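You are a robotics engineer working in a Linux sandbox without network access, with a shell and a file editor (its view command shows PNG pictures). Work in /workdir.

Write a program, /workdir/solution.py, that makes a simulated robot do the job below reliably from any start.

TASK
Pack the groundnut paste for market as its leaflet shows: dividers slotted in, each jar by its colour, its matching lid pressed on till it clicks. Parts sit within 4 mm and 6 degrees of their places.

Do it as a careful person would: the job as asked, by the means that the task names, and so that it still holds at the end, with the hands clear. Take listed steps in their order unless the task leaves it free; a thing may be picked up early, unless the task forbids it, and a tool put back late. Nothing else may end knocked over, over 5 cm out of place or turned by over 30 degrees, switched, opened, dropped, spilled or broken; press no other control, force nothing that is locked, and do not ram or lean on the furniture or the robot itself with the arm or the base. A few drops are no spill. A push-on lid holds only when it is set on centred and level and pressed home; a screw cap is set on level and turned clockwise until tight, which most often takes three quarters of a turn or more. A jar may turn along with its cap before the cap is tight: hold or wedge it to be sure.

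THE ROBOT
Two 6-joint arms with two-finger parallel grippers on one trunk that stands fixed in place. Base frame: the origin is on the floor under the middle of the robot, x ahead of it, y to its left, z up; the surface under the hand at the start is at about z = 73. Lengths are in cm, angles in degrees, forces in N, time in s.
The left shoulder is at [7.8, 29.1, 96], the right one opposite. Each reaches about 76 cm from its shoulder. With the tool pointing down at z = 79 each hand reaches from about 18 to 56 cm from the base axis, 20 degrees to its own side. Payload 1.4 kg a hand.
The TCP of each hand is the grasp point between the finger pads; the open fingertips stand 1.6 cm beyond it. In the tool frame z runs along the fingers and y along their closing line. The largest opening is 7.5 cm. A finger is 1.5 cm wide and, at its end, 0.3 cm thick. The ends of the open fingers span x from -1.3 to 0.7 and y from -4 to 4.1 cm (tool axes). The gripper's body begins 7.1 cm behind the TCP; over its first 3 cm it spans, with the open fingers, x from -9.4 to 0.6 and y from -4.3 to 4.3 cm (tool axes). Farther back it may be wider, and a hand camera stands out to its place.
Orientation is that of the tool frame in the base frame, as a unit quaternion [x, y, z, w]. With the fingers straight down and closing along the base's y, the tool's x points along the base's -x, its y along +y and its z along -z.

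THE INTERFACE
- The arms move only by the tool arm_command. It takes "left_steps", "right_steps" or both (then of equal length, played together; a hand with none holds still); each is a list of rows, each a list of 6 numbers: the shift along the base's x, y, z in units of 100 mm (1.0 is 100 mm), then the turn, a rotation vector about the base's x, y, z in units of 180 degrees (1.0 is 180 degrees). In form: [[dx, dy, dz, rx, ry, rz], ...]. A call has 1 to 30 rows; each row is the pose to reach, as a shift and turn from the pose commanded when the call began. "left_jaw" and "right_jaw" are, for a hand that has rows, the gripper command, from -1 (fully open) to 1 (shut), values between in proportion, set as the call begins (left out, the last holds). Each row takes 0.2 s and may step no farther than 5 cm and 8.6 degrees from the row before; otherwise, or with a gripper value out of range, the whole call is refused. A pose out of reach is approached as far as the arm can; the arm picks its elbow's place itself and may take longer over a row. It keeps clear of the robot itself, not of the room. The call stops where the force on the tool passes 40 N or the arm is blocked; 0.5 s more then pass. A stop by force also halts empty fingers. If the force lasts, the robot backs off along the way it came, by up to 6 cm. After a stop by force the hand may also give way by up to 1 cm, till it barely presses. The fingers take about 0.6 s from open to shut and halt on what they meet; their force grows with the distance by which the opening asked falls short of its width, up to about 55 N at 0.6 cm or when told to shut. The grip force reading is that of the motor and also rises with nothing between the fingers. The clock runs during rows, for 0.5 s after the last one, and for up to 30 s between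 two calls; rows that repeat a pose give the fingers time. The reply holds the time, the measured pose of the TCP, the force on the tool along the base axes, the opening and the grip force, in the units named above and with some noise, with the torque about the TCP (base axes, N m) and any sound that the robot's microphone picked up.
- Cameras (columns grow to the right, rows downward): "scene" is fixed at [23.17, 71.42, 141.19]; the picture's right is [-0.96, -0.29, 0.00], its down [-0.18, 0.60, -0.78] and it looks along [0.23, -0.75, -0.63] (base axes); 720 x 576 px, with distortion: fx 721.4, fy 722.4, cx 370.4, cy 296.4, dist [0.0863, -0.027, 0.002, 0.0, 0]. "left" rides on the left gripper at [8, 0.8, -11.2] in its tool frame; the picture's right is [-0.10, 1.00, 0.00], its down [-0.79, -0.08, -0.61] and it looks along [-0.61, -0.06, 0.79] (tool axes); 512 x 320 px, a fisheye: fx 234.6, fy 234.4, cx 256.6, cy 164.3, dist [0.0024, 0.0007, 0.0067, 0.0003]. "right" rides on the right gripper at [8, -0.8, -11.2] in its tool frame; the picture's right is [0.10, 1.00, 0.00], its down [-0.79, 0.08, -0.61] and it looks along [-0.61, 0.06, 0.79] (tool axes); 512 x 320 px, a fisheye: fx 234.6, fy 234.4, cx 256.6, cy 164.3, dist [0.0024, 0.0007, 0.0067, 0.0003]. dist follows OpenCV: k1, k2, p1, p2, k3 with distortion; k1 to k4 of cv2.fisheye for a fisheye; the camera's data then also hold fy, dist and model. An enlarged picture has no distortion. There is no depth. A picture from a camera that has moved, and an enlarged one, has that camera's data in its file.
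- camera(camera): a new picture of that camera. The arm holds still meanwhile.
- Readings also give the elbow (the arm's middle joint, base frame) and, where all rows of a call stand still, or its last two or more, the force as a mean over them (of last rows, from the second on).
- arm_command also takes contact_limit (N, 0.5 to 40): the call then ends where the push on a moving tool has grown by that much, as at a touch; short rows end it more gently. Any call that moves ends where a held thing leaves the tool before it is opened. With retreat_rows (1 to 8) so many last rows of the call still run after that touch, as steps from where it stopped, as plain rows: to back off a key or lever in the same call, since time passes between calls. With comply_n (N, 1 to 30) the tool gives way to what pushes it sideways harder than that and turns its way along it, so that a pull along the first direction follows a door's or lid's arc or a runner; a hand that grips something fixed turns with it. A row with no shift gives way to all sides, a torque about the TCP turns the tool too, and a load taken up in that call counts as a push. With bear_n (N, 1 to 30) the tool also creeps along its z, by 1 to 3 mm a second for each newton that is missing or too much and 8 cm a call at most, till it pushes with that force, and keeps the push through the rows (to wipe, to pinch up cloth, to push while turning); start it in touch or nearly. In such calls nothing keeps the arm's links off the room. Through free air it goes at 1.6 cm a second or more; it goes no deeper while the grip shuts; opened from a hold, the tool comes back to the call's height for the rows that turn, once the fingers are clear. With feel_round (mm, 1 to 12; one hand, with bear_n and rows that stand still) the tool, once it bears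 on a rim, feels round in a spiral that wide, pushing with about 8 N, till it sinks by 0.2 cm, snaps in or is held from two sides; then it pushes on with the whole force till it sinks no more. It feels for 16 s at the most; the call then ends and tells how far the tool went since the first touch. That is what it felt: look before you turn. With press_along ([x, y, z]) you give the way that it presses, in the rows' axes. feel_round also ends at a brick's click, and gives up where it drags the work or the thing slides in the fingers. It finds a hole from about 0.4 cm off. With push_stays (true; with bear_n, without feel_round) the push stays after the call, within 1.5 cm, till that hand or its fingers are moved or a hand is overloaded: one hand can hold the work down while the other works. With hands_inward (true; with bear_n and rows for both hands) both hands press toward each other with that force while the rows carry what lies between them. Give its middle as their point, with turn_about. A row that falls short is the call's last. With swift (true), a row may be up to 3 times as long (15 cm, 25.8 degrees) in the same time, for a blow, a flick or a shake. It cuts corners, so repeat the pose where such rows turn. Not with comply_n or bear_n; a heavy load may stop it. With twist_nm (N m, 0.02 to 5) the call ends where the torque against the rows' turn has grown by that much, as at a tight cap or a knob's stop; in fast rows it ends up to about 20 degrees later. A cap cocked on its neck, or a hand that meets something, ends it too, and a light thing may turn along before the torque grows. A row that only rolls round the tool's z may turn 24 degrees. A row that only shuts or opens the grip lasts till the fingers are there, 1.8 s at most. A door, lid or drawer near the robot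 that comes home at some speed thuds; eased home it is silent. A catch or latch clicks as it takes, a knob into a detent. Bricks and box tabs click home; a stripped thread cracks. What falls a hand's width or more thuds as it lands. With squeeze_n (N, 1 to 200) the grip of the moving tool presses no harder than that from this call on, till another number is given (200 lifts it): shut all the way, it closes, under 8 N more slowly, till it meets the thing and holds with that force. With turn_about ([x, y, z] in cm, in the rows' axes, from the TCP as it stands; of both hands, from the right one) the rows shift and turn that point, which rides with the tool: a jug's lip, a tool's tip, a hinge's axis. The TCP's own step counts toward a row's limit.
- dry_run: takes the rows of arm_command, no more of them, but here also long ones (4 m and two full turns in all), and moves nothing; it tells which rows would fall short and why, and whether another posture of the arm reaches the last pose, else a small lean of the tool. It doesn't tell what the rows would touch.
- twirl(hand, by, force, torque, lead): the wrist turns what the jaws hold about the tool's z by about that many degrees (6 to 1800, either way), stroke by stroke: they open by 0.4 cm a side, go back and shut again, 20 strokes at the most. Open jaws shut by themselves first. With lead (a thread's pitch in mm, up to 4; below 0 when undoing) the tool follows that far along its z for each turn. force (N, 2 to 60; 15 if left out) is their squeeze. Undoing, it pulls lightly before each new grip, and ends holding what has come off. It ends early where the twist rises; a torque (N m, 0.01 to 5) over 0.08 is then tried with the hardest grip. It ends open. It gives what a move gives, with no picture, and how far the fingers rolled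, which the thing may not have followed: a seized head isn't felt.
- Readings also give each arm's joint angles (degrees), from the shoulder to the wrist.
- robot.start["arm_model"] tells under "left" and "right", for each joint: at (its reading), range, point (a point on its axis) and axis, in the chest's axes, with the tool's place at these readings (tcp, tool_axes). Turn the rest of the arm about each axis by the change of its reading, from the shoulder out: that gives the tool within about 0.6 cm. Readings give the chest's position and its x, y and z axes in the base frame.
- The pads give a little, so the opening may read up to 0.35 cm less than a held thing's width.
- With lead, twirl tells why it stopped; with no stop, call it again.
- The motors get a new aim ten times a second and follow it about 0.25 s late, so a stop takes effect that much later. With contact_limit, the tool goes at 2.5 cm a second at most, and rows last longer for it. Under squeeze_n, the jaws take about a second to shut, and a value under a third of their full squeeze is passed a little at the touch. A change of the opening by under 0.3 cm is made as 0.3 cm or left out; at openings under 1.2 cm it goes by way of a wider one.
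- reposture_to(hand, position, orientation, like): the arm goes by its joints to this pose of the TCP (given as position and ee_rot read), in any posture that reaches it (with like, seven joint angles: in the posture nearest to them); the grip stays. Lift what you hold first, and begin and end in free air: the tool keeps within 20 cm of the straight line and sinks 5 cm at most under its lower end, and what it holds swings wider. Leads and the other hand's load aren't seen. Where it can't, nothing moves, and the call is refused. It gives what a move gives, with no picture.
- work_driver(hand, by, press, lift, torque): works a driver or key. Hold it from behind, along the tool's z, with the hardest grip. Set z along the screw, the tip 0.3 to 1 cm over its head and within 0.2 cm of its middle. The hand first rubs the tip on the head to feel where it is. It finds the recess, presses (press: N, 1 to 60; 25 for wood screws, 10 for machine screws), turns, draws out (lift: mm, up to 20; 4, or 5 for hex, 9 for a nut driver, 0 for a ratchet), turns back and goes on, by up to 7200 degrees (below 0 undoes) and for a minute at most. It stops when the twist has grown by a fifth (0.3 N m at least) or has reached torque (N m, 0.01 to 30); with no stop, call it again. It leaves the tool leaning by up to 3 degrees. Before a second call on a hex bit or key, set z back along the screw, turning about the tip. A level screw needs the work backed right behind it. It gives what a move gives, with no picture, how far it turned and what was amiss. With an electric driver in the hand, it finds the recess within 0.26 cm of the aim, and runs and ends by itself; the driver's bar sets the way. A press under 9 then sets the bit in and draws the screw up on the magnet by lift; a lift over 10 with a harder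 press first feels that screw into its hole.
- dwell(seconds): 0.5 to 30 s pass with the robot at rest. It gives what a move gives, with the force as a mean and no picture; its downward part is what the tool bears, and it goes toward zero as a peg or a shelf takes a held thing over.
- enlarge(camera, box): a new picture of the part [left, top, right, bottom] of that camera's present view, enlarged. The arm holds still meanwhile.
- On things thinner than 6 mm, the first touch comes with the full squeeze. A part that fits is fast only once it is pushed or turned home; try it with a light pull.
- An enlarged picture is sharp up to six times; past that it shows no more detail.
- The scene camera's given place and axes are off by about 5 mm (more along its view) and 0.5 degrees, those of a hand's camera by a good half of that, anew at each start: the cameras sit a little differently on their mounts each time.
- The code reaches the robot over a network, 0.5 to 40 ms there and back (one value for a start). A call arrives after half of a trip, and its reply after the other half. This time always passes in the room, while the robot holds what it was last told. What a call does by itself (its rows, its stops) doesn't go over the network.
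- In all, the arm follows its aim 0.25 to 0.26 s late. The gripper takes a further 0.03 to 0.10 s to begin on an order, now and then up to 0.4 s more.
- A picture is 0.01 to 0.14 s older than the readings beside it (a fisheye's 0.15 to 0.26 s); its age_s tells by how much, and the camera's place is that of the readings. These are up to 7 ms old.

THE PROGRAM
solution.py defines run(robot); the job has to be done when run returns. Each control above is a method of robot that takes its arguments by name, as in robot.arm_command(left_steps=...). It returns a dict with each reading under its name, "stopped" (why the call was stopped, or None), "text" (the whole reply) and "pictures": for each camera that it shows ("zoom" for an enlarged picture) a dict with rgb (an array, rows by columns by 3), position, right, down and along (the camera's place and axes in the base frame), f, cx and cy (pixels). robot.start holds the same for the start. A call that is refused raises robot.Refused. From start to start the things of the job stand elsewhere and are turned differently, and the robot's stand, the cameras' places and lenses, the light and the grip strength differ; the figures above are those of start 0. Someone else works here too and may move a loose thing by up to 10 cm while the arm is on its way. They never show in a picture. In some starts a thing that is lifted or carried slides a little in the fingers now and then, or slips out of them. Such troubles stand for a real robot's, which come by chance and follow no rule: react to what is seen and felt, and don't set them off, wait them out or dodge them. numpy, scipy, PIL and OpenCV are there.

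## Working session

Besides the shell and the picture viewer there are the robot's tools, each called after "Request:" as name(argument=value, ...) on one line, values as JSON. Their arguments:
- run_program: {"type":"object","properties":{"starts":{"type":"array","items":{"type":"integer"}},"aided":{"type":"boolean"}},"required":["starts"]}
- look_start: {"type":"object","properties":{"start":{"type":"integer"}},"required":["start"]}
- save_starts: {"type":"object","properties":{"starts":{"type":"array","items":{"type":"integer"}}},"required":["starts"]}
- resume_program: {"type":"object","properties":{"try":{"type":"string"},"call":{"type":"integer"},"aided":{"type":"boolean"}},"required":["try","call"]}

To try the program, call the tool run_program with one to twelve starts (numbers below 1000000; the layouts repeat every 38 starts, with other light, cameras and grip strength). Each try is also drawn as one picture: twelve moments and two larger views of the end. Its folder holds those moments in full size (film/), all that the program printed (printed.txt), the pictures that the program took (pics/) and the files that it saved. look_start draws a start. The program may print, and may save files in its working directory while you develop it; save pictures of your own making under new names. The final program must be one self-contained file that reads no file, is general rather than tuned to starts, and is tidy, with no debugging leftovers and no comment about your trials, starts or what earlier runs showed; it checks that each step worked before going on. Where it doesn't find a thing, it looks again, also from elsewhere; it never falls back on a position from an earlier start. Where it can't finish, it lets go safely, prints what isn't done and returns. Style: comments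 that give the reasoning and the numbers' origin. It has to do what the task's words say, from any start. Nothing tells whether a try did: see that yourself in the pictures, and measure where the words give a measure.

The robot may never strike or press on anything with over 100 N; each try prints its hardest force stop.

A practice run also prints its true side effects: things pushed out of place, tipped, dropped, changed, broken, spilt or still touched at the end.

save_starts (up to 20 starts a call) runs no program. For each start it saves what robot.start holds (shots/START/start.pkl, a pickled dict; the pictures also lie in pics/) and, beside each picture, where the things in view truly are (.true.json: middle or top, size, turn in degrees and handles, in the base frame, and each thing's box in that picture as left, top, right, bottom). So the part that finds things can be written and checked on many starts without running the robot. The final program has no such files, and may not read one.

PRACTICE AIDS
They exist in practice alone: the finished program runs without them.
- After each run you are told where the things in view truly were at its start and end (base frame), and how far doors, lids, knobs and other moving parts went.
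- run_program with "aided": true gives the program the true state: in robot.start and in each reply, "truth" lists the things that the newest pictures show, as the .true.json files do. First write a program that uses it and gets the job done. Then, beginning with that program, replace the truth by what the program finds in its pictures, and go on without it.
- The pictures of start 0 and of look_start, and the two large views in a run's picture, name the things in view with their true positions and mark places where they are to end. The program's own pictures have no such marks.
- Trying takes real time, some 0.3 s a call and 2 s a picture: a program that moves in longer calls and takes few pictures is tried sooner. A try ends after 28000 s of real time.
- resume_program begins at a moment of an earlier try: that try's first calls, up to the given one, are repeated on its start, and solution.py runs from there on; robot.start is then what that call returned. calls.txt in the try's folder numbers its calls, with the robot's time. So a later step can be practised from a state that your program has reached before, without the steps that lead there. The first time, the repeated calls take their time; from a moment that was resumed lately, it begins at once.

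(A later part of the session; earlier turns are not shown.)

```bash
cd /workdir/dev/src; cat 40_arm.py 50_world.py
```

```text
# ---------------------------------------------------------------------------
# An arm. Its joints are: swing, shoulder, elbow, wrist pitch, wrist side, roll.
# The lengths and ranges are those of robot.start["arm_model"].
# ---------------------------------------------------------------------------

UPPER_ARM, FOREARM, WRIST, STRAIGHT = 26.4, 25.22, 7.4, 13.76
TOOL_FROM_WRIST = np.array([4.4, 0.0, 16.63])
DOWN = np.diag([-1.0, 1.0, -1.0])
# The ranges less some room for the dither; the elbow stays well short of straight.
LOWEST = np.array([-120.0, -60.0, 29.0, -85.0, -80.0, -115.0])
HIGHEST = np.array([120.0, 110.0, 165.0, 85.0, 80.0, 115.0])
# Friction holds each joint until its command is about this far off. The signs
# make the joints' swings cancel at the tool, so that dithered rows stay short.
DEAD_BAND = np.array([0.55, 2.2, -1.6, -1.3, -1.1, 0.8])
# The joints are springs; these rates (N m per degree) make the read force match the one asked for.
STIFFNESS = np.radians([80.0, 80.0, 80.0, 10.0, 10.0, 10.0])
FULL_OPENING = 7.5
# The part of a hand's picture that shows the fingers, what they hold and what lies round it.
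AT_THE_FINGERS = [106, 0, 406, 260]


def shoulder(side):
    return np.array([6.0, 30.0 * side, 96.0])


def forward(side, q):
    a, b, c = np.cumsum(q[1:4])
    out = 2.0 + UPPER_ARM * sin(a) + FOREARM * sin(b - STRAIGHT) + WRIST * sin(c)
    up = UPPER_ARM * cos(a) + FOREARM * cos(b - STRAIGHT) + WRIST * cos(c)
    R = turn(2, q[0]) @ turn(1, c - 180) @ turn(0, q[4]) @ turn(2, q[5]) @ DOWN
    return pose(shoulder(side) + out * toward(q[0]) + up * UP + R @ TOOL_FROM_WRIST, R)


def inverse(side, T, elbow=STRAIGHT):
    """The joints for a tool pose. Where the elbow would have to be straighter than given, the tool falls short."""
    wrist = T[:3, 3] - T[:3, :3] @ TOOL_FROM_WRIST - shoulder(side)
    swing = bearing(wrist)
    M = turn(2, -swing) @ T[:3, :3] @ DOWN
    pitch = 180 + bearing((M[2, 2], M[0, 2]))
    out, up = norm(wrist[:2]) - 2.0 - WRIST * sin(pitch), wrist[2] - WRIST * cos(pitch)
    bend = np.degrees(np.arccos(np.clip(
        (out ** 2 + up ** 2 - UPPER_ARM ** 2 - FOREARM ** 2) / (2 * UPPER_ARM * FOREARM), -1, cos(elbow - STRAIGHT))))
    a = bearing((up, out)) - bearing((UPPER_ARM + FOREARM * cos(bend), FOREARM * sin(bend)))
    b = bend + STRAIGHT
    return np.array([swing, a, b, pitch - a - b, -np.degrees(np.arcsin(M[1, 2])), bearing((M[1, 1], M[1, 0]))])


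def attitude(heading, tilt):
    """Tool axes with a level closing line, the fingers leaning from straight down toward the heading."""
    return turn(2, heading) @ turn(1, -tilt) @ DOWN


class Trouble(Exception):
    """A step did not go as planned; the text says what was seen or felt."""


class Lost(Trouble):
    def __init__(self, thing, text=None):
        super().__init__(text or f"the {thing} is not where it was")
        self.thing = thing


class Arm:
    """Takes and gives true poses: `offsets` holds how far the joints lie from their readings."""

    def __init__(self, robot, name):
        self.robot, self.name, self.side = robot, name, 1 if name == "left" else -1
        self.offsets = np.zeros(6)
        self.snaps = 0
        self.take(robot.start)
        # Where the joints would come to rest without friction; all rows count from here.
        self.rest, self.unsure = self.joints, 20.0
        self.given_mount = self.mount = inv(self.tool) @ View(robot.start["pictures"][name]).T
        # What it holds, that thing's pose in the tool's frame, and the hold that was planned for it.
        self.held, self.grip, self.hold = None, None, None
        self.views = []     # the latest pictures of a held divider, in the tool's frame

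    def take(self, reply):
        R = Rotation.from_quat(reply[self.name + "_ee_rot"]).as_matrix()
        self.joints = inverse(self.side, pose(reply[self.name + "_position"], R))
        self.opening = reply[self.name + "_opening"]
        self.snaps += any("heard" in line and ("snap" in line or "click" in line) for line in reply["text"].splitlines())
        self.reply = reply

    @property
    def tool(self):
        return forward(self.side, self.joints + self.offsets)

    @property
    def aim(self):
        return forward(self.side, self.rest + self.offsets)

    def solve(self, T):
        """The joint readings that come nearest to a pose."""
        return np.clip(inverse(self.side, T, LOWEST[2] + self.offsets[2]) - self.offsets, LOWEST, HIGHEST)

    def slack(self, T):
        """Degrees left to the nearest joint limit; below zero out of reach."""
        q = inverse(self.side, T) - self.offsets
        return min((q - LOWEST).min(), (HIGHEST - q).min())

    def look(self, wide=False):
        """A picture of the hand's camera, whole or enlarged, with the best known pose of that camera."""
        # The picture is older than its readings, so the elbow must have stopped ringing.
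        for _ in range(4):
            before = self.tool
            self.play([self.rest])
            if gap(before, self.tool)[0] < 0.05:
                break
        if wide:
            view = View(self.robot.camera(camera=self.name)["pictures"][self.name])
        else:
            view = View(self.robot.enlarge(camera=self.name, box=AT_THE_FINGERS)["pictures"]["zoom"])
        self.joints = view.joints = inverse(self.side, view.T @ inv(self.given_mount))
        self.place(view)
        return view

    def place(self, view):
        """Brings a view and the held thing in line with what is now known of the arm's errors."""
        tool = forward(self.side, view.joints + self.offsets)
        view.T, view.hand = tool @ self.mount, hand_mask(tool, self.opening)
        if self.held:
            self.held.T = self.tool @ self.grip

    def find_mount(self, views):
        """The camera sits up to 1 cm off its given mount; its pictures of the open fingers tell how."""
        for view in views:
            view.T, view.hand = self.given_mount, [(np.eye(4), PALM_MASK)]
        fingers = [(pose((0, s * self.opening / 2, 0)), FINGERS[s]) for s in (-1, 1)]
        columns = np.kron(np.eye(2), self.given_mount[:3, :3]) @ spread(0.3, [0.3, 0.3, 0.5])
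        fit, _ = best_fit(views, fingers, [], self.given_mount[:3, 3], [columns, 1.5 * columns, 2 * columns], 0.52)
        note("fingers", fit)
        if fit.score < 0.35:
            raise Trouble(f"the {self.name} camera does not show its fingers")
        self.mount = inv(fit.motion) @ self.given_mount

    def play(self, path, opening=None, **options):
        """Runs rows through these joint readings, in as many calls as it takes."""
        if opening is not None:
            options[self.name + "_jaw"] = float(1 - 2 * opening / FULL_OPENING)
        # A row may step 5 cm and 8.6 degrees at most; longer steps are split.
        chain, path = [self.rest] + list(path), []
        for a, b in zip(chain, chain[1:]):
            shift, angle = gap(forward(self.side, a), forward(self.side, b))
            path += list(np.linspace(a, b, int(max(shift / 4.5, angle / 7.8)) + 2)[1:])
        for first in range(0, len(path), 30):
            part, base = path[first:first + 30], forward(self.side, self.rest)
            options[self.name + "_steps"] = [
                [*((T[:3, 3] - base[:3, 3]) / 10).tolist(), *(rotvec(T[:3, :3] @ base[:3, :3].T) / 180).tolist()]
                for T in (forward(self.side, q) for q in part)]
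            try:
                self.take(self.robot.arm_command(**options))
            except self.robot.Refused as refusal:
                raise Trouble(f"a move was refused: {refusal}") from refusal
            if self.reply[self.name + "_joint angles"][3] < STRAIGHT + 3:
                self.unlock()
                raise Trouble(f"the {self.name} elbow locked straight")
            if self.reply["stopped"]:
                self.rest, self.unsure = self.joints, 20.0
                raise Trouble(f"the {self.name} arm was stopped: {self.reply['stopped']}")
            self.rest = part[-1]

    def unlock(self):
        """Rows can't bend an elbow back that has passed through straight; a move by the joints can."""
        T = forward(self.side, inverse(self.side, raised(forward(self.side, self.joints), 6), LOWEST[2] + 10))
        like = list(self.reply[self.name + "_joint angles"])
        like[3] = LOWEST[2] + 10
        with contextlib.suppress(self.robot.Refused):
            self.take(self.robot.reposture_to(
                hand=self.name, position=T[:3, 3].tolist(), orientation=Rotation.from_matrix(T[:3, :3]).as_quat().tolist(),
                like=like))
        self.rest, self.unsure = self.joints, 20.0

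    def rows(self, poses, pace):
        """Joint readings along a chain of poses, `pace` cm or 2.5 times as many degrees apart."""
        chain = [self.aim] + list(poses)
        spans = [max(d, a / 2.5) for d, a in map(gap, chain, chain[1:])]
        marks = np.r_[0, np.cumsum(spans) + 1e-6 * np.arange(1, len(chain))]
        path = []
        for mark in np.linspace(0, marks[-1], int(np.ceil(marks[-1] / pace)) + 1)[1:]:
            i = min(np.searchsorted(marks, mark), len(spans))
            T = between(chain[i - 1], chain[i], (mark - marks[i - 1]) / (marks[i] - marks[i - 1]))
            path.append(self.solve(T))
        return path

    def glide(self, poses, pace=2.5, **options):
        """A plain move, which friction leaves up to 1 cm off."""
        path = self.rows(poses, pace)
        self.play(path + path[-1:], **options)
        self.unsure += 0.7

    def ease(self, goal, pace=0.4, fade=18, free=True, **options):
        """A move that ends within about 1.5 mm sideways and 3 mm in height.

        The commands swing across each joint's dead band, which cancels the friction
        while the joints themselves swing far less, and the swing fades out at the end.
        In free air the arm's resting place then also shows how much it sags.
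        """
        shift, angle = gap(self.aim, goal)
        path = self.rows([goal], max(pace, shift / 26, angle / 65))
        moving, fading = [(q, 1.0) for q in path], [(path[-1], size) for size in np.linspace(1.0, 0.3, fade)]
        for part in [moving + fading] if len(path) + fade < 30 else [moving, fading]:
            self.play([q + DEAD_BAND * size * (-1) ** (i // 2) for i, (q, size) in enumerate(part)] + path[-1:], **options)
        if free:
            # A running mean, as the scatter of one move is as large as the sag.
            gain = self.unsure / (self.unsure + 1)
            self.rest, self.unsure = self.rest + gain * (self.joints - self.rest), gain + 0.05

    def bear(self, steps, point, swing=1.0):
        """Dithered rows through (tool pose, downward force in N) at a point of the tool's frame.

        Merely aiming lower would make the soft arm slide outward on what it meets.
        Here each joint's spring is wound by just its share of a vertical force.
        """
        path = []
        for T, force in steps:
            q = self.solve(T)
            z = [apply(forward(self.side, q + self.offsets + 0.01 * e), point)[2] / 100 for e in np.eye(7, 6)]
            path.append(q + np.subtract(z[6], z[:6]) / np.radians(0.01) * force / STIFFNESS)
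        self.play([q + DEAD_BAND * swing * (-1) ** (i // 2) for i, q in enumerate(path)] + path[-1:])

    def jaws(self, opening, rows=3, **options):
        self.play([self.rest] * rows, opening, **options)


# ---------------------------------------------------------------------------
# The map of the bench, and the arms' errors
# ---------------------------------------------------------------------------

# The leaflet's steps: what goes in, and its seats in the crate's frame.
STEPS = [("long", None, [flat(0, 0, FLOOR)]), ("short", None, [flat(x, 0, FLOOR, 90) for x in (-CROSS_X, CROSS_X)])] + [
    (kind, colour, [flat(x, y, z) for x in (-CELL_X, 0, CELL_X)])
    for kind, z in (("jar", FLOOR), ("lid", FLOOR + LID_SEAT)) for colour, y in (("red", CELL_Y), ("yellow", -CELL_Y))]


class Thing:
    def __init__(self, kind, T, colour=None, carrier=None):
        self.kind, self.colour, self.T = kind, colour, T
        self.solids, self.hull = SHAPES[kind](colour), HULLS[kind]
        self.height = max(solid.corners[:, 2].max() for solid in self.hull)
        self.carrier = carrier      # the rack or the crate that it stands in
        self.seat = None            # the place in the crate's frame that it has been packed into
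        self.missing = False        # whether it has to be sought again
        self.fixes = 0              # how often it has been taken up again to be centred

    def __str__(self):
        names = {"long": "long divider", "short": "short divider", "capped": "jar with its lid"}
        return f"{self.colour or ''} {names.get(self.kind, self.kind)}".strip()


def upright(T):
    """The nearest pose that stands on the table."""
    return flat(*T[:2, 3], TABLE, yaw_of(T))


class Bench:
    """Knows where things are, and learns the arms' errors from every sight of the crate.

    A Kalman filter holds the joint offsets of both arms and the crate's x, y and yaw.
    """

    def __init__(self, robot):
        self.robot = robot
        self.arms = [Arm(robot, "left"), Arm(robot, "right")]
        self.state = np.zeros(15)
        self.cov = np.diag(np.square([1.0, 1.5, 1.5, 3.0, 2.0, 3.5] * 2 + [0.0] * 3))
        for i, arm in enumerate(self.arms):
            arm.offsets = self.state[6 * i:6 * i + 6]
        self.crate, self.things = None, []
        self.home = None                # where the crate stood at first
        self.zone = np.zeros((0, 2))    # where the job's things stood at first

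    def all(self, kind, colour=None):
        return [thing for thing in self.things if thing.kind == kind and colour in (None, thing.colour)]

    def loose(self, kind, colour=None):
        return [thing for thing in self.all(kind, colour) if thing.seat is None]

    def packed(self):
        return [thing for thing in self.things if thing.seat is not None and thing.carrier]

    def open_seats(self, kind, seats):
        taken = [thing.seat for thing in self.packed() if thing.kind == kind]
        taken += [thing.seat @ pose(LID_SEAT * UP) for thing in self.all("capped") if kind == "lid"]
        return [seat for seat in seats if all(gap(seat, other)[0] > 1 for other in taken)]

    def family(self, thing):
        """A thing and all that stands in it."""
        return [thing] + [other for other in self.things if other.carrier is thing]

    def bodies(self, *but):
        return [(thing.T, thing.solids) for thing in self.things if thing not in but]

    def move(self, thing, T):
        motion = T @ inv(thing.T)
        for member in self.family(thing):
            member.T = motion @ member.T

    @contextlib.contextmanager
    def imagine(self, thing, T):
        """Has a thing stand elsewhere on the map for a while."""
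        before = thing.T
        self.move(thing, T)
        try:
            yield
        finally:
            self.move(thing, before)

    @contextlib.contextmanager
    def only(self, things):
        """Has the map hold just these things for a while."""
        before, self.things = self.things, things
        try:
            yield
        finally:
            self.things = before

    def put_crate(self, T):
        self.move(self.crate, T)
        self.state[12:] = T[0, 3], T[1, 3], yaw_of(T)

    def loosen_crate(self, shift, angle):
        """The crate may have moved by so much."""
        self.cov[12:, 12:] += np.diag(np.square([shift, shift, angle]))

    def sight_crate(self, view, arm):
        """Fits the crate, updates the filter and the view, and leaves the crate as this view shows it."""
        arm.place(view)
        self.move(self.crate, flat(*self.state[12:14], TABLE, self.state[14]))
        pivot, first, q = self.crate.T[:3, 3] + RIM * UP, 6 * self.arms.index(arm), view.joints + arm.offsets
        # The twist by which each number of the state would move the crate in the view.
        H = np.zeros((6, 15))
        H[[3, 4, 2], [12, 13, 14]] = 1
        for j, e in enumerate(np.eye(6)):
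            M = forward(arm.side, q + 0.01 * e) @ inv(forward(arm.side, q))
            H[:, first + j] = -np.r_[rotvec(M[:3, :3]), apply(M, pivot) - pivot] / 0.01
        # Three cases: the joints' usual play, which no offset explains; more play; a crate that has moved.
        covs, roots = [], []
        for play, shift, angle in ((0.15, 0.05, 0.1), (0.45, 0.2, 0.5), (0.2, 2.0, 6.0)):
            covs.append(self.cov + np.diag(np.square([0.0] * 12 + [shift, shift, angle])))
            roots.append(np.linalg.cholesky(H @ covs[-1] @ H.T + np.diag(np.square([2.5 * play] * 3 + [play] * 3))))
        # Jars hide most of the walls from a low camera, but not the dividers, which sit to within 1 mm.
        frame = [self.crate] + [thing for thing in self.packed() if thing.kind not in ROUND]
        fit, case = best_fit([view], [(thing.T, thing.solids) for thing in frame], self.bodies(*frame), pivot, roots, 0.62)
        note(f"crate{case}", fit)
        if fit.score < 0.43 or fit.count < 25:
            raise Lost(self.crate)
        seen = inv(view.T) @ fit.motion @ self.crate.T
        gain = covs[case] @ H.T @ inv(roots[case]).T
        self.state += gain @ fit.z
        self.cov = covs[case] - gain @ (np.eye(6) - fit.cov) @ gain.T
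        # The offsets change a little with posture and load.
        self.cov[first:first + 6, first:first + 6] += np.eye(6) * 0.05 ** 2
        arm.place(view)
        self.move(self.crate, view.T @ seen)

    def sight(self, views, thing, shift, lean=0.4, lift=0.15):
        """Finds a standing thing again that is known to within about `shift`."""
        family, yaw = self.family(thing), 0 if thing.kind in ROUND else 3
        spreads = [spread([lean, lean, yaw * size], [size, size, lift + size / 5]) for size in (shift, 2 * shift + 0.2)]
        fit, _ = best_fit(views, [(member.T, member.solids) for member in family], self.bodies(*family),
                          thing.T[:3, 3] + UP, spreads, 0.62)
        note(str(thing), fit)
        # A jar's brown edges hardly show on the table, and in the crate half of them lie in the dark.
        if fit.score < (0.2 if thing.seat is not None else 0.3 if thing.kind == "jar" else 0.45) or fit.count < 12:
            raise Lost(thing)
        self.move(thing, fit.motion @ thing.T)

    def sight_held(self, view, arm, doubt=False):
        """Finds how the held thing sits in the fingers.

        It can slide along the pads and turn about the pinch; the pads keep it from
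        leaning toward either of them. A divider is seen edge on, and edges behind
        it can pass for its ends, so a big change is only sought where there is doubt,
        and has to show before three backgrounds.
        """
        thing, across, up = arm.held, np.array([0.0, 1.0, 0.0]), arm.grip[:3, 2]
        if thing.kind in ROUND:
            views, solids, swing = [view.carried(arm.tool, self.bodies(thing))], thing.solids, 0
        else:
            # It may be lighter or darker than what lies behind it, so its colour is left open.
            views = arm.views = arm.views[-2:] + [view.carried(arm.tool, [])]
            solids, swing = divider_shape(LENGTH[thing.kind], "table"), 0.2
        axes = np.kron(np.eye(2), np.c_[np.cross(across, up), across, up])
        fits = [Fit(views, [(arm.grip, solids)], [], np.array(PINCH), axes @ spread([0, angle, swing], [slide, 0.06, slide]))
                for slide, angle in ((0.08, 1.0), (0.5, 5.0))[:2 if thing.kind in ROUND or doubt and len(views) == 3 else 1]]
        fit = fits[-1] if fits[-1].score > fits[0].score + 0.04 else fits[0]
        note("held " + str(thing), fit, fits)
        arm.grip = fit.motion @ arm.grip
        thing.T = arm.tool @ arm.grip
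```

```bash
cd /workdir/dev/src; cat 60_plan.py 70_survey.py
```

```text
# ---------------------------------------------------------------------------
# Choosing grasps
# ---------------------------------------------------------------------------

# Per kind: the height of the fingertips over its foot, its width there, and the
# openings to take it and to let it go in the crate.
TIP = {"long": 1.6, "short": 1.6, "jar": 3.9, "lid": 0.45, "capped": LID_SEAT + 0.45, "wall": 2.4}
WIDTH = {"long": BOARD, "short": BOARD, "jar": 2 * JAR_R, "lid": 2 * LID_R, "capped": 2 * LID_R, "wall": WALL + LINER}
TAKE = {"long": 3.6, "short": 3.6, "jar": FULL_OPENING, "lid": FULL_OPENING, "capped": 6.6, "wall": 3.0}
LEAVE = {"long": 1.8, "short": 1.8, "jar": 6.1, "lid": 6.2, "capped": 6.2, "wall": 2.2}
# Where along a divider it may be taken; a short one has the long one under its middle.
ALONG = {"long": (0.0, -5.0, -7.0), "short": (-2.6,)}
# A lean adds reach, but lowers the camera behind the fingers toward the table.
TILTS = (5, 12, 19, 26, 32, 37, 41, 45, 49, 53, 57, 61, 65)
RELAY_COST = 1.4


def hand_points(opening):
    """Balls that cover a hand, in tool axes: centres and radii. The first 72 are the fingers."""
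    levels = np.array([(1.55, -0.4, 0.25), (0.6, -1.3, 0.45), (-0.35, -2.2, 0.6), (-1.3, -3.1, 0.8),
                       (-3.3, -5.6, 1.6), (-5.3, -8.0, 2.4)])
    balls = [(x, s * (opening / 2 + y), z, 0.1 if z > -2 else 0.4) for s in (-1, 1) for z, back, thick in levels
             for x in (0.65, (0.65 + back) / 2, back) for y in (0, thick)]
    half = max(3.7, opening / 2 + 2.6)
    balls += [(x, y, z, 0.6) for x in (0.9, -4.2, -9.4) for y in np.linspace(-half, half, 5) for z in (-6.4, -10)]
    balls += [(4, 0, -11.5, 1.2), (8.2, -0.8, -11.5, 2.0), (8.2, 0.8, -11.5, 2.0), (-4.4, 0, -15, 4.0)]
    return np.array(balls)[:, :3], np.array(balls)[:, 3]


def distance(points, things):
    """How far each point lies from the nearest of the things."""
    gaps = np.full(len(points), np.inf)
    for thing in things:
        local = apply(inv(thing.T), points)
        for solid in thing.hull:
            gaps = np.minimum(gaps, solid.distance(local))
    return gaps


def room(points, radii, things):
    """The least gap between these balls and the things or the table."""
    return (np.minimum(distance(points, things), points[:, 2] - TABLE) - radii).min()


def trespass(bench, points, radii, y):
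    """How far these balls stand out sideways beyond where the job's things are, and a thing at y.

    The neighbours' things, which the map lacks, stand as little as 4.5 cm beyond the outermost.
    """
    sides = np.r_[bench.zone[:, 1], y]
    return max(0, (points[:, 1] + radii).max() - sides.max() - 4, sides.min() - 4 - (points[:, 1] - radii).min())


class Hold:
    """How a hand has a thing at one place. A carry keeps the arm, the lean and the place along a divider."""

    def __init__(self, kind, key, heading):
        self.kind, self.key, self.heading, self.cost = kind, key, heading, np.inf
        self.arm, self.tilt, self.along = key

    def tool(self, T):
        """The tool's pose for the thing standing at T."""
        heading = self.heading
        if self.kind not in ROUND:
            heading += (yaw_of(T) - heading + 90) % 180 - 90
        # The pinch lies 0.8 cm beyond the TCP, and the fingertips' corner is their lowest point.
        spot = apply(T, UP * TIP[self.kind]) + UP * (1.55 * cos(self.tilt) + 0.65 * sin(self.tilt))
        return pose(spot + toward(heading) * (self.along - 0.8 * sin(self.tilt)), attitude(heading, self.tilt))


def best_holds(bench, thing, T, opening, keys=None):
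    """For each arm, lean and place along the thing, the cheapest hold of it at T."""
    points, radii = hand_points(opening)
    # A thing may have been seen a few millimetres too low.
    T = raised(T, max(0, TABLE - T[2, 3]))
    others = [other for other in bench.things if other is not thing and norm(other.T[:2, 3] - T[:2, 3]) < 45]
    itself, best = Thing(thing.kind, T, thing.colour), {}
    for key in itertools.product(bench.arms, TILTS, ALONG.get(thing.kind, (0.0,))) if keys is None else keys:
        arm, tilt, along = key
        outward = bearing(T[:3, 3] - shoulder(arm.side))
        headings = outward + np.arange(-90, 91, 10) if thing.kind in ROUND else yaw_of(T) + np.array([0, 180])
        ranked = []
        for heading in headings:
            hold = Hold(thing.kind, key, heading)
            tool = hold.tool(T)
            slack = min(arm.slack(tool), arm.slack(raised(tool, 7)))
            if slack > 0:
                # From a lean of 28 degrees on, the camera looks too flat to judge distance well.
                strain = (abs(tilt - 15) / 25 + max(0, tilt - 28) / 10 + abs(wrap(heading - outward)) / 120
                          + max(0, 15 - slack) / 6)
                ranked.append((strain + abs(along) / 15, hold, tool))
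        for strain, hold, tool in sorted(ranked, key=lambda entry: entry[0]):
            if key in best and strain >= best[key].cost:
                break
            placed = apply(tool, points)
            free = min(room(placed[:72], radii[:72], others) + 0.3, room(placed[72:], radii[72:], others + [itself]))
            hold.cost = strain + 3 * max(0, 0.6 - free) + 0.6 * trespass(bench, placed, radii, T[1, 3])
            if free > 0.1 and (key not in best or hold.cost < best[key].cost):
                best[key] = hold
    return best


def easiest(holds):
    return min(holds.values(), key=lambda hold: hold.cost)


def cheapest(takes, leaves):
    """The best carry between two places, as (cost, hold to take, hold to leave)."""
    pairs = [(takes[key].cost + leaves[key].cost, takes[key], leaves[key]) for key in takes if key in leaves]
    return min(pairs, key=lambda pair: pair[0], default=(np.inf, None, None))


def free_spots(bench, thing):
    """Places among the job's things with room to set a jar or lid down, the handiest for both arms first."""
    points, fence = GROUND[::4, ::4].reshape(-1, 3), ConvexHull(bench.zone).equations
    points = points[((points[:, :2] @ fence[:, :2].T + fence[:, 2]).max(1) < 0)
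                    & (distance(points + UP, [other for other in bench.things if other is not thing]) > JAR_R + 2.2)]
    while len(points):
        spot = points[norm(points[:, :2] - (42, 0), axis=1).argmin()]
        points = points[norm(points - spot, axis=1) > 5]
        yield flat(*spot)


def relay(bench, thing, takes, leaves=None):
    """The best spot on the table at which to change the hold: (cost, hold to take, hold to leave, spot).

    With no seat to go on to, the spot has to suit a time when the crate is full.
    """
    ways = [(np.inf, None, None, None)]
    with bench.only(bench.things + ([] if leaves else [Thing("load", bench.crate.T)])):
        for spot in itertools.islice(free_spots(bench, thing), 14):
            halfway = best_holds(bench, thing, spot, FULL_OPENING)
            cost, first, second = cheapest(takes, halfway)
            if first:
                # Setting down on the bare table needs little care.
                cost -= 0.7 * second.cost
                ways.append((cost + (cheapest(halfway, leaves)[0] if leaves else easiest(halfway).cost), first, second, spot))
            if sum(way[0] < np.inf for way in ways) == 4:
                break
    return min(ways, key=lambda way: way[0])


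def route(bench, thing, takes, leaves):
    """The best next carry toward a seat: (hold to take, hold to leave, spot on the table or None for the seat)."""
    cost, first, second = cheapest(takes, leaves)
    if thing.kind in ROUND and leaves and cost > easiest(takes).cost + easiest(leaves).cost + RELAY_COST + 0.5:
        detour, *way = relay(bench, thing, takes, leaves)
        if detour + RELAY_COST < cost:
            return way
    if not first:
        raise Trouble(f"no hold of the {thing} reaches its place")
    return first, second, None


# ---------------------------------------------------------------------------
# Getting about, and surveying the bench
# ---------------------------------------------------------------------------

# A lidded jar in the crate stands 7.5 cm high, and a plain move may sag by 1 cm.
CRUISE = TABLE + 9.2
# Things of the neighbouring benches stand up to 21 cm high.
ALOFT = TABLE + 28
# High places to look from, each for either arm: how far before the crate, how far
# from it toward the arm's own side, and the lean.
LOOKOUTS = ((24, 12, -8), (4, 16, 8), (13, 3, 0))
MORE_LOOKOUTS = ((14, 24, 0), (24, 0, -15), (0, 5, 15))
COLOURS = ("red", "yellow")


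def lowest(arm, tool):
    """The height of the lowest point of a hand and its load."""
    points, radii = hand_points(arm.opening)
    low = (apply(tool, points)[:, 2] - radii).min()
    if arm.held:
        low = min(low, apply(tool @ arm.grip, arm.held.hull[0].corners)[:, 2].min())
    return low


def travel(arm, goal, **options):
    """Up, over everything in a straight line, and down to the goal."""
    start, poses = arm.aim, []
    joints = inverse(arm.side, start), inverse(arm.side, goal)
    for t in np.linspace(0, 1, 13):
        # The wrist turns as its joints would, so it never passes their limits.
        R = forward(arm.side, joints[0] + t * (joints[1] - joints[0]))[:3, :3]
        T = pose(between(start, goal, t)[:3, 3], R)
        # Between a high and a low place, most of the way is gone high.
        T[2, 3] = min(start[2, 3] + 4 * t * max(0, goal[2, 3] - start[2, 3]),
                      max(start[2, 3], goal[2, 3]), goal[2, 3] + 4 * (1 - t) * max(0, start[2, 3] - goal[2, 3]))
        poses.append(raised(T, max(0, CRUISE - lowest(arm, T))))
    arm.glide(poses + [goal], **options)


def within_reach(arm, goal):
    """A pose to look from, drawn back toward the shoulder as far as the arm needs."""
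    while arm.slack(goal) < 6 and norm((goal[:3, 3] - shoulder(arm.side))[:2]) > 35:
        goal = shifted(goal, unit((shoulder(arm.side) - goal[:3, 3]) * [1, 1, 0]))
    return goal


def park(arm):
    """To the side and high, out of the other arm's way and mostly out of the scene camera's."""
    goal = pose((26, 38 * arm.side, ALOFT), DOWN)
    if gap(arm.aim, goal)[0] > 3:
        travel(arm, goal)


def call_up(bench, arm):
    """Only one arm works at a time."""
    for other in bench.arms:
        if other is not arm:
            park(other)


def lookouts(bench, arms, spots):
    """Views of the bench from one high place after another."""
    for arm, (x, y, tilt) in itertools.product(arms, spots):
        call_up(bench, arm)
        middle = bench.crate.T[:3, 3] if bench.crate else (50, 0)
        travel(arm, within_reach(arm, pose((max(21, middle[0] - x), middle[1] + y * arm.side, ALOFT), attitude(0, tilt))))
        yield Overview(arm.look(wide=True))


def search_views(bench, first):
    """Ever more views for a search: from this arm, the other, further places, and the scene camera."""
    arms = sorted(bench.arms, key=lambda arm: arm is not first)
    yield from lookouts(bench, arms, LOOKOUTS)
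    yield from lookouts(bench, arms, MORE_LOOKOUTS)
    park(arms[1])
    yield Overview(View(bench.robot.camera(camera="scene")["pictures"]["scene"]))


def spot_crate(bench, overviews):
    """Finds the crate by pictures whose camera may yet be some degrees off."""
    crate, best = bench.crate or Thing("crate", flat(0, 0, TABLE)), (0.55, None)
    packed = bench.family(crate)[1:]
    for overview in overviews:
        for _, T in overview.propose([crate])[:2]:
            inside = [(T @ inv(crate.T) @ thing.T, thing.solids) for thing in packed]
            fit = Fit([overview.view], [(T, CRATE)] + inside, [], T[:3, 3] + RIM * UP, spread([2.0, 2.0, 3.0], 1.5))
            note("spot crate", fit)
            if fit.count > 100 and fit.score > best[0]:
                best = fit.score, fit.motion @ T
        if best[0] > 0.66:
            break
    if best[1] is None:
        raise Trouble("the crate is not to be seen")
    if not bench.crate:
        bench.crate = crate
        bench.things.append(crate)
    bench.put_crate(upright(best[1]))
    bench.loosen_crate(2.5, 4.0)


def overhead(bench, arm, thing, swing=0, tilt=10):
    """A picture from so close above a thing that the crate would just fit in."""
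    call_up(bench, arm)
    middle = upright(thing.T)[:3, 3]
    heading = bearing(middle - shoulder(arm.side)) + swing
    goal = within_reach(arm, pose(middle + 15 * UP - (4 + tilt / 3) * toward(heading), attitude(heading, tilt)))
    travel(arm, goal)
    arm.ease(goal, fade=10)
    return arm.look()


def nearest_arm(bench, thing):
    """The arm to look at a thing with; a hand that holds something can't let the other one by."""
    return min(bench.arms, key=lambda arm: (not arm.held, norm(thing.T[:3, 3] - shoulder(arm.side))))


def crate_views(bench):
    """Three views into the crate, each placed by the crate as it shows there."""
    arm, views, seen = nearest_arm(bench, bench.crate), [], []
    for swing in (-50, 0, 50):
        views.append(overhead(bench, arm, bench.crate, swing, 0))
        bench.sight_crate(views[-1], arm)
        seen.append(bench.crate.T)
    return [view.carried(T @ inv(bench.crate.T), []) for view, T in zip(views, seen)]


def inspect(bench):
    """Measures how each jar stands in the crate."""
    views = crate_views(bench)
    for thing in bench.packed():
        if thing.kind == "jar":
            bench.sight(views, thing, 0.2, lean=0.3, lift=0.05)
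        elif thing.kind == "capped":
            # Only the lid's rim is sharp enough for this, and its height is known.
            place = bench.crate.T @ thing.seat
            fit = Fit(views, [(place, thing.solids[-1:])], bench.bodies(thing) + [(place, thing.solids[:-1])],
                      place[:3, 3], spread(0, [0.25, 0.25, 0.02]))
            note("lid of " + str(thing), fit)
            if fit.score < 0.3:
                raise Lost(thing)
            thing.T = fit.motion @ place
    note("inspect", bench)


def calibrate(bench, arm):
    """Looks at the crate from three sides, which tells the arm's joint offsets and its camera's mount."""
    for _ in range(3):
        views = [overhead(bench, arm, bench.crate, swing, tilt) for swing, tilt in ((0, 10), (-50, 25), (50, 5))]
        arm.find_mount(views)
        try:
            for view in views:
                bench.sight_crate(view, arm)
            note("calibrated", arm, bench)
            return
        except Lost:
            spot_crate(bench, search_views(bench, arm))
    raise Lost(bench.crate)


def rack_load(rack):
    """The three dividers as they stand in a full rack."""
    return [Thing(kind, rack.T @ flat(0, y, RACK_FLOOR), carrier=rack)
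            for kind, y in (("long", RACK_PITCH), ("short", 0), ("short", -RACK_PITCH))]


def sightings(bench, overview, family):
    """Where a view shows the first of these things, with the others in it: (evidence, pose)."""
    thing, found = family[0], []
    for likeness, T in overview.propose(family):
        foot = T[:3, 3] + 1.5 * UP
        sight_line = foot + np.outer(np.arange(12), unit(overview.view.T[:3, 3] - foot))
        if thing.kind == "leaflet":
            return [(likeness, T)]
        # What seems to stand in or behind another thing is its label, or a drawing on the leaflet.
        if distance(sight_line, bench.things).min() > 0.5:
            fit = Fit([overview.view], [(T @ inv(thing.T) @ member.T, member.solids) for member in family],
                      bench.bodies(), foot, spread([1, 1, 0 if thing.kind in ROUND else 3], 0.6))
            note("find " + str(thing), fit)
            T = upright(fit.motion @ T)
            # Chance likenesses score up to about 0.45, and true ones about 0.7.
            if fit.score > 0.42 and fit.count > 15 and all(gap(T, other)[0] > 4 for _, other in found):
                found.append((likeness * min(1, (fit.score - 0.4) / 0.25), T))
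    return found


def locate(bench, family, count, known, more):
    """The `count` best attested places of such things, by all known views and as many more as it takes."""
    def weight(place):
        return sum(evidence ** 2 for evidence, _ in place)

    places, apart = [], 4.5 if family[0].kind in ROUND else 10
    for number, overview in enumerate(itertools.chain(known, more), 1):
        for evidence, T in sightings(bench, overview, family):
            near = [place for place in places if gap(place[0][1], T)[0] < apart]
            if not near:
                places.append([])
            (near or places[-1:])[0].append((evidence, T))
        for place in places:
            place.sort(key=lambda sighting: -sighting[0])
        places.sort(key=weight, reverse=True)
        note("places", family[0], [(round(weight(p), 2), len(p), p[0][1][:2, 3]) for p in places])
        if number >= len(known) and len(places) >= count and weight(places[count - 1]) > 0.5:
            break
    if len(places) < count:
        raise Trouble(f"a {family[0]} is not to be seen")
    return [place[0][1] for place in places[:count]]


def survey(bench):
    """Makes the map: first the crate, by which the arms are calibrated, then all the rest."""
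    right = bench.arms[1]
    at_start = [Overview(View(bench.robot.start["pictures"][name])) for name in ("left", "right", "scene")]
    spot_crate(bench, itertools.chain(at_start, search_views(bench, right)))
    known = []
    for arm in bench.arms[::-1]:
        calibrate(bench, arm)
        known += lookouts(bench, [arm], LOOKOUTS)

    def more(views=lookouts(bench, bench.arms, MORE_LOOKOUTS)):
        for overview in views:
            known.append(overview)
            yield overview

    for kind, colour in [("leaflet", None), ("rack", None)] + list(itertools.product(("jar", "lid"), COLOURS)):
        model = Thing(kind, flat(0, 0, TABLE), colour)
        family = [model] + (rack_load(model) if kind == "rack" else [])
        for T in locate(bench, family, 3 if kind in ROUND else 1, list(known), more()):
            thing = Thing(kind, T, colour)
            bench.things += [thing] + (rack_load(thing) if kind == "rack" else [])
    bench.home = upright(bench.crate.T)
    bench.zone = np.array([thing.T[:2, 3] for thing in bench.things if thing.kind != "leaflet"])
    note("map", bench)


def find_again(bench, thing):
    """A thing has been moved or dropped. Those like it can't be told from it, so all are sought."""
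    arm = nearest_arm(bench, thing)
    if thing is bench.crate:
        spot_crate(bench, search_views(bench, arm))
        bench.sight_crate(overhead(bench, arm, thing), arm)
        return
    if norm(thing.T[:2, 3] - bench.crate.T[:2, 3]) < CRATE_X and thing.carrier in (None, bench.crate):
        with contextlib.suppress(Lost):
            bench.sight(crate_views(bench), thing, 0.6, lean=3, lift=1.5)
            thing.carrier = bench.crate
            return
        thing.carrier = thing.seat = None
    thing = thing.carrier or thing
    sought = bench.loose(thing.kind, thing.colour)
    families = [bench.family(other) for other in sought]
    with bench.only([other for other in bench.things if not any(other in family for family in families)]):
        views = search_views(bench, arm)
        places = locate(bench, families[0], len(sought), list(itertools.islice(views, len(LOOKOUTS))), views)
    for other, T in zip(sought, places):
        bench.move(other, T)
```

```bash
cd /workdir/dev/src; cat 80_skills.py
```

```text
# ---------------------------------------------------------------------------
# Taking and setting down
# ---------------------------------------------------------------------------

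# Boards get the full squeeze in any case; 35 N holds a jar and does not dent a lid.
SQUEEZE = {"long": 200, "short": 200, "jar": 35, "lid": 35, "capped": 35, "wall": 35}
TOP = RIM - FLOOR       # the crate's rim over its floor
NOTCH = 1.6             # a short divider whose notch misses the long one's stands this high
NECK = JAR_H - LID_SEAT  # a lid that misses the jar's neck lies this high


class Jammed(Trouble):
    """The held thing must not be lifted, as the crate would come along."""


def holds(arm, kind):
    """Whether the fingers are shut on such a thing; the pads give by up to 0.35 cm."""
    return abs(arm.opening - WIDTH[kind] + 0.1) < 0.35


def grip(bench, thing, hold):
    """Brings the fingers round a standing thing, looking again at each stage, and shuts them."""
    arm, over = hold.arm, thing.height - TIP[thing.kind]

    def look(target, shift):
        view = arm.look()
        # What stands in the crate has been measured from above, which a flat view could only spoil.
        if thing.carrier is bench.crate:
            bench.sight_crate(view, arm)
        else:
            bench.sight([view], target, shift)
        return view

    call_up(bench, arm)
    travel(arm, raised(hold.tool(thing.T), over + 4), opening=TAKE[thing.kind])
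    view = look(thing.carrier or thing, 1.0)
    # The map is a centimetre or two off, too much to thread the fingers between things.
    for other in bench.things:
        if other is not thing and other.kind in ROUND and not other.carrier and gap(other.T, thing.T)[0] < 14:
            with contextlib.suppress(Lost):
                bench.sight([view], other, 0.8)
    hold = best_holds(bench, thing, thing.T, TAKE[thing.kind], [hold.key]).get(hold.key)
    if not hold:
        raise Trouble(f"the {thing} needs another hold")
    if gap(arm.aim, raised(hold.tool(thing.T), over + 4))[1] > 15:
        travel(arm, raised(hold.tool(thing.T), over + 4))
    arm.ease(raised(hold.tool(thing.T), over + 0.9), pace=0.8, fade=12)
    look(thing, 0.3)
    for _ in range(3):
        arm.ease(hold.tool(thing.T), free=False)
        # The fingers now hide much of it; should it really be gone, they will close on nothing.
        with contextlib.suppress(Lost):
            look(thing, 0.2)
        miss = hold.tool(thing.T)[:3, 3] - arm.tool[:3, 3]
        note("take miss", miss)
        if norm(miss[:2]) < 0.35 and abs(miss[2]) < 0.35:
            break
        arm.unsure += 0.5
        arm.ease(raised(hold.tool(thing.T), 1.2), fade=12)
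    else:
        arm.ease(hold.tool(thing.T), free=False)
    arm.jaws(0, rows=7, squeeze_n=SQUEEZE[thing.kind])
    note("grip", arm.opening)
    if not holds(arm, thing.kind):
        raise Lost(thing, f"the fingers closed to {arm.opening} cm on the {thing}")
    # The pads centre the thing between them and set it square to themselves.
    found = inv(arm.tool) @ thing.T
    up = unit(found[:3, 2] * [1, 0, 1])
    across = np.array([0.0, 1.0 if found[1, 1] > 0 else -1.0, 0.0])
    arm.held, arm.grip, arm.hold = thing, pose(found[:3, 3] * [1, 0, 1], np.c_[np.cross(across, up), across, up]), hold
    thing.carrier, arm.views = None, []
    arm.unsure += 1


def take(bench, thing, hold):
    arm, slotted = hold.arm, thing.carrier is bench.crate and thing.kind not in ROUND
    grip(bench, thing, hold)
    if slotted:
        draw_out(Setting(bench, arm.hold, inv(bench.crate.T) @ raised(upright(thing.T), FLOOR)))
    else:
        arm.ease(raised(arm.tool, 2.2), fade=8)
    bench.sight_held(arm.look(), arm)


def let_go(arm, opening):
    """Opens the fingers and draws them up clear of the thing."""
    thing = arm.held
    arm.jaws(opening)
    arm.held = None
    arm.ease(raised(arm.tool, thing.height - TIP[thing.kind] + 1.2), pace=0.6, fade=4, free=False)


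def tool_for(hold, T):
    """The tool's pose that puts the held thing at T, however it has come to sit in the fingers."""
    held = hold.arm.grip
    turned = T[:3, :3].T @ hold.tool(T)[:3, :3] @ held[:3, :3]
    if hold.kind in ROUND:
        return T @ pose(R=righting(turned[:, 2]) @ turned) @ inv(held)
    return T @ flat(0, 0, 0, 0 if turned[0, 0] > 0 else 180) @ inv(held)


def misfit(thing, T):
    """Where the two ends of a thing's foot lie from their places, in the frame of its place T."""
    ends = np.outer([-0.5, 0.5], [LENGTH.get(thing.kind, 0), 0, 0])
    found = apply(inv(T) @ thing.T, ends)
    return found[np.argsort(found[:, 0])] - ends


def set_down(bench, hold, spot):
    """Stands the held thing on the table."""
    arm, thing = hold.arm, hold.arm.held
    travel(arm, tool_for(hold, raised(spot, 2.5)))
    bench.sight_held(arm.look(), arm)
    arm.ease(tool_for(hold, raised(spot, 1.0)), fade=12)
    # The table's height is known to about 4 mm, and the soft arm only leans on it.
    arm.ease(tool_for(hold, raised(spot, -0.5)), pace=0.15, fade=6, free=False)
    thing.T, thing.seat = upright(arm.tool @ arm.grip), None
    let_go(arm, TAKE[thing.kind])


class Setting:
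    """Steers the held thing to its seat in the crate, or onto the jar under that seat."""

    def __init__(self, bench, hold, seat, jar=None):
        self.bench, self.hold, self.seat, self.jar = bench, hold, seat, jar
        self.arm, self.thing = hold.arm, hold.arm.held
        self.misses = 0

    @property
    def place(self):
        if self.jar:
            return pose(apply(self.jar.T, LID_SEAT * UP), self.bench.crate.T[:3, :3])
        return self.bench.crate.T @ self.seat

    @property
    def misfit(self):
        return misfit(self.thing, self.place)

    @property
    def height(self):
        return self.misfit[:, 2].mean()

    def depths(self):
        """Aims for one try after another; the camera judges least well along its line of sight."""
        ahead = toward(self.hold.heading - yaw_of(self.place))[:2]
        return [depth * ahead for depth in (0, -0.2, 0.2, 0, -0.35, 0.35)]

    def tool(self, height, aside=(0, 0)):
        return tool_for(self.hold, self.place @ pose((*aside, height)))

    def look(self, pushed=False):
        arm = self.arm
        if pushed:
            self.bench.loosen_crate(0.15, 0.5)
        view = arm.look()
        if not holds(arm, self.thing.kind):
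            raise Lost(self.thing)
        self.bench.sight_crate(view, arm)
        # In the crate, other edges pass for the held thing's; only a lid stays in plain sight.
        if pushed and self.thing.kind != "lid":
            arm.views = []
        else:
            # At a flat lean only the near end of a divider shows, which says nothing of its turn.
            self.bench.sight_held(view, arm, doubt=self.misses > 3 and self.hold.tilt < 35)
        # From lower down the lid hides the jar's mouth.
        if self.jar and self.height > NECK + 2:
            with contextlib.suppress(Lost):
                self.bench.sight([view], self.jar, 0.08, lean=0, lift=0)
        note("   misfit", self.misfit.ravel(), round(tilt_of(inv(self.place) @ self.thing.T), 1))

    def arrive(self, height):
        """The first careful move shows how the arm sags here, so it must end 2 cm clear of everything."""
        travel(self.arm, self.tool(max(height + 1.5, CRUISE - self.place[2, 3])))
        self.look()
        self.arm.unsure += 1
        self.lower(height, pace=0.8, fade=14)

    def hover(self, height, aside=(0, 0), within=0.3):
        for _ in range(4):
            self.lower(height, aside, fade=14)
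            if abs(self.misfit[:, :2] - aside).max() < within:
                return

    def lower(self, height, aside=(0, 0), free=True, **options):
        self.arm.ease(self.tool(height, aside), free=free, **options)
        self.look(pushed=not free)

    def bear(self, steps, swing=1.0):
        """Rows through (height, sideways shift, downward force)."""
        self.arm.bear([(self.tool(height, aside), force) for height, aside, force in steps], self.arm.grip[:3, 3], swing)

    def enter(self, mouth, aside):
        """Comes down on an opening at this height; aiming 1 cm too low makes a push of about 2.5 N."""
        self.hover(mouth + 0.9, aside)
        self.bear([(height, aside, 0) for height in np.r_[np.linspace(mouth + 0.7, mouth - 1, 20), [mouth - 1] * 4]])
        self.look(pushed=True)
        return self.height < mouth - 0.5

    def stir(self, mouth, radius):
        """Feels round for an opening that has been missed."""
        heights = np.linspace(max(self.height, mouth), mouth - 1.2, 8).tolist() + [mouth - 1.2] * 20
        self.bear([(height, radius * sin(180 * i / 27) * toward(40 * i)[:2], 0) for i, height in enumerate(heights)])
        self.look(pushed=True)
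        return self.height < mouth - 0.5

    def finish(self):
        """Lets go, and looks whether the thing has stayed in its seat."""
        thing, crate = self.thing, self.bench.crate
        thing.carrier, thing.seat = crate, self.seat
        let_go(self.arm, LEAVE[thing.kind])
        view = self.arm.look()
        self.bench.sight_crate(view, self.arm)
        with contextlib.suppress(Lost):
            self.bench.sight([view], thing, 0.2, lean=0.5)
        ends = misfit(thing, crate.T @ self.seat)
        note("DONE", thing, ends.ravel(), self.arm.reply["clock"])
        if thing.kind not in ROUND:
            if ends[:, 2].max() > 0.35:
                thing.seat = None
                raise Trouble(f"the {thing} stands {ends[:, 2].max():.1f} cm too high")
            thing.T = crate.T @ self.seat


def draw_out(setting):
    """Lifts a divider off or out of its slots. A jammed one would lift the crate, so it has to follow freely."""
    for height in np.arange(setting.height, TOP + 0.3, 1.2) + 1.2:
        setting.arm.ease(setting.tool(height), pace=0.2, fade=4, free=False)
        if setting.arm.aim[2, 3] - setting.arm.tool[2, 3] > 0.9:
            setting.arm.ease(setting.tool(height - 2), pace=0.2, fade=4, free=False)
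            raise Jammed(f"the {setting.thing} is jammed")


def slot_in(setting):
    """A divider has 1 mm of play, about as much as the arm's scatter, so it may take some tries.

    Sliding it about on the rim would only drag the light crate along: after a miss it is
    lifted, and aimed a little away from where it landed and from the end that stood higher.
    Halfway down, a short one's notch has to meet the long one's.
    """
    setting.arrive(TOP + 2.5)
    aside = np.zeros(2)
    for setting.misses in range(1, 21):
        if not setting.enter(TOP, aside):
            ends = setting.misfit
            aside = 0.6 * aside - 0.25 * ends[:, :2].mean(0) + (np.clip(0.25 * (ends[0, 2] - ends[1, 2]), -0.07, 0.07), 0)
        elif setting.thing.kind == "long" or any(setting.stir(NOTCH, radius) for radius in (0, 0.3, 0.5)):
            break
        draw_out(setting)
        # After some misses it is looked at afresh, in case it has slid in the fingers.
        if setting.misses % 4 == 0:
            setting.arrive(TOP + 2.5)
    else:
        raise Trouble(f"the {setting.thing} does not enter its slots")
    for force in (0.5, 4.0):
        heights = np.r_[np.linspace(setting.height, -0.1, 12), [-0.1] * 6]
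        setting.bear([(height, (0, 0), push) for height, push in zip(heights, np.linspace(0, force, 18))])
        setting.look(pushed=True)
        if setting.height < 0.35:
            break
    setting.bear([(0, (0, 0), push) for push in np.linspace(force, 0.3, 4)])
    setting.finish()


def stand_in(setting):
    """A jar has 3 mm of play each way in its cell."""
    setting.arrive(7.0)
    if not any(setting.enter(TOP, aside) for aside in setting.depths()):
        raise Trouble(f"the {setting.thing} does not enter its cell")
    # Where it has got in, it is free to go on straight down.
    aside = np.clip(setting.misfit[0, :2] / 2, -0.15, 0.15)
    for force in (0, 2):
        setting.bear([(height, aside, force) for height in np.r_[np.linspace(setting.height, -0.3, 20), [-0.3] * 4]])
        setting.look(pushed=True)
        if setting.height < 0.35:
            break
    if setting.height > 0.8:
        raise Trouble(f"the {setting.thing} sticks {setting.height:.1f} cm over its place")
    setting.finish()


def centre(setting):
    """Lifts the held jar a little and stands it down again, until it stands in the middle of its cell."""
    aside = np.zeros(2)
    setting.look(pushed=True)
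    for attempt in range(4):
        if norm(setting.misfit[0, :2]) < 0.15:
            break
        if attempt:
            aside = np.clip(aside - 0.5 * setting.misfit[0, :2], -0.25, 0.25)
        setting.arm.ease(setting.tool(0.9, aside), fade=8, free=False)
        setting.lower(-0.2, aside, fade=12, free=False)
    setting.finish()


def press_home(setting):
    """Presses ever harder until the lid snaps. Each press rises and falls within one call, or it would count as blocked."""
    arm, snaps = setting.arm, setting.arm.snaps
    for force in (20, 27, 33, 39):
        setting.bear([(0.1, (0, 0), force * share) for share in np.interp(range(28), (0, 11, 16, 26), (0, 1, 1, 0))], swing=0.6)
        note("press", force, arm.reply[arm.name + "_wrist_force"])
        if arm.snaps > snaps:
            return
    raise Trouble(f"the {setting.thing} does not snap under {force} N")


def cap(setting):
    """Sets the lid on and presses it home; from then on jar and lid are one thing."""
    bench, arm, jar, snaps = setting.bench, setting.arm, setting.jar, setting.arm.snaps
    for aside in setting.depths():
        setting.arrive(NECK + 3.0)
        if setting.enter(NECK, aside) or setting.stir(NECK, 0.6):
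            break
        arm.ease(setting.tool(NECK + 1.5), fade=4, free=False)
    else:
        raise Trouble(f"the {setting.thing} does not go on its jar")
    try:
        if arm.snaps == snaps:
            press_home(setting)
    finally:
        if arm.snaps > snaps:
            capped = Thing("capped", jar.T, jar.colour)
            capped.seat = jar.seat
            bench.things = [thing for thing in bench.things if thing not in (jar, arm.held)] + [capped]
            arm.held, arm.grip = capped, arm.grip @ pose(-LID_SEAT * UP)
            arm.hold = Hold("capped", setting.hold.key, setting.hold.heading)
    centre(Setting(bench, arm.hold, jar.seat))
```

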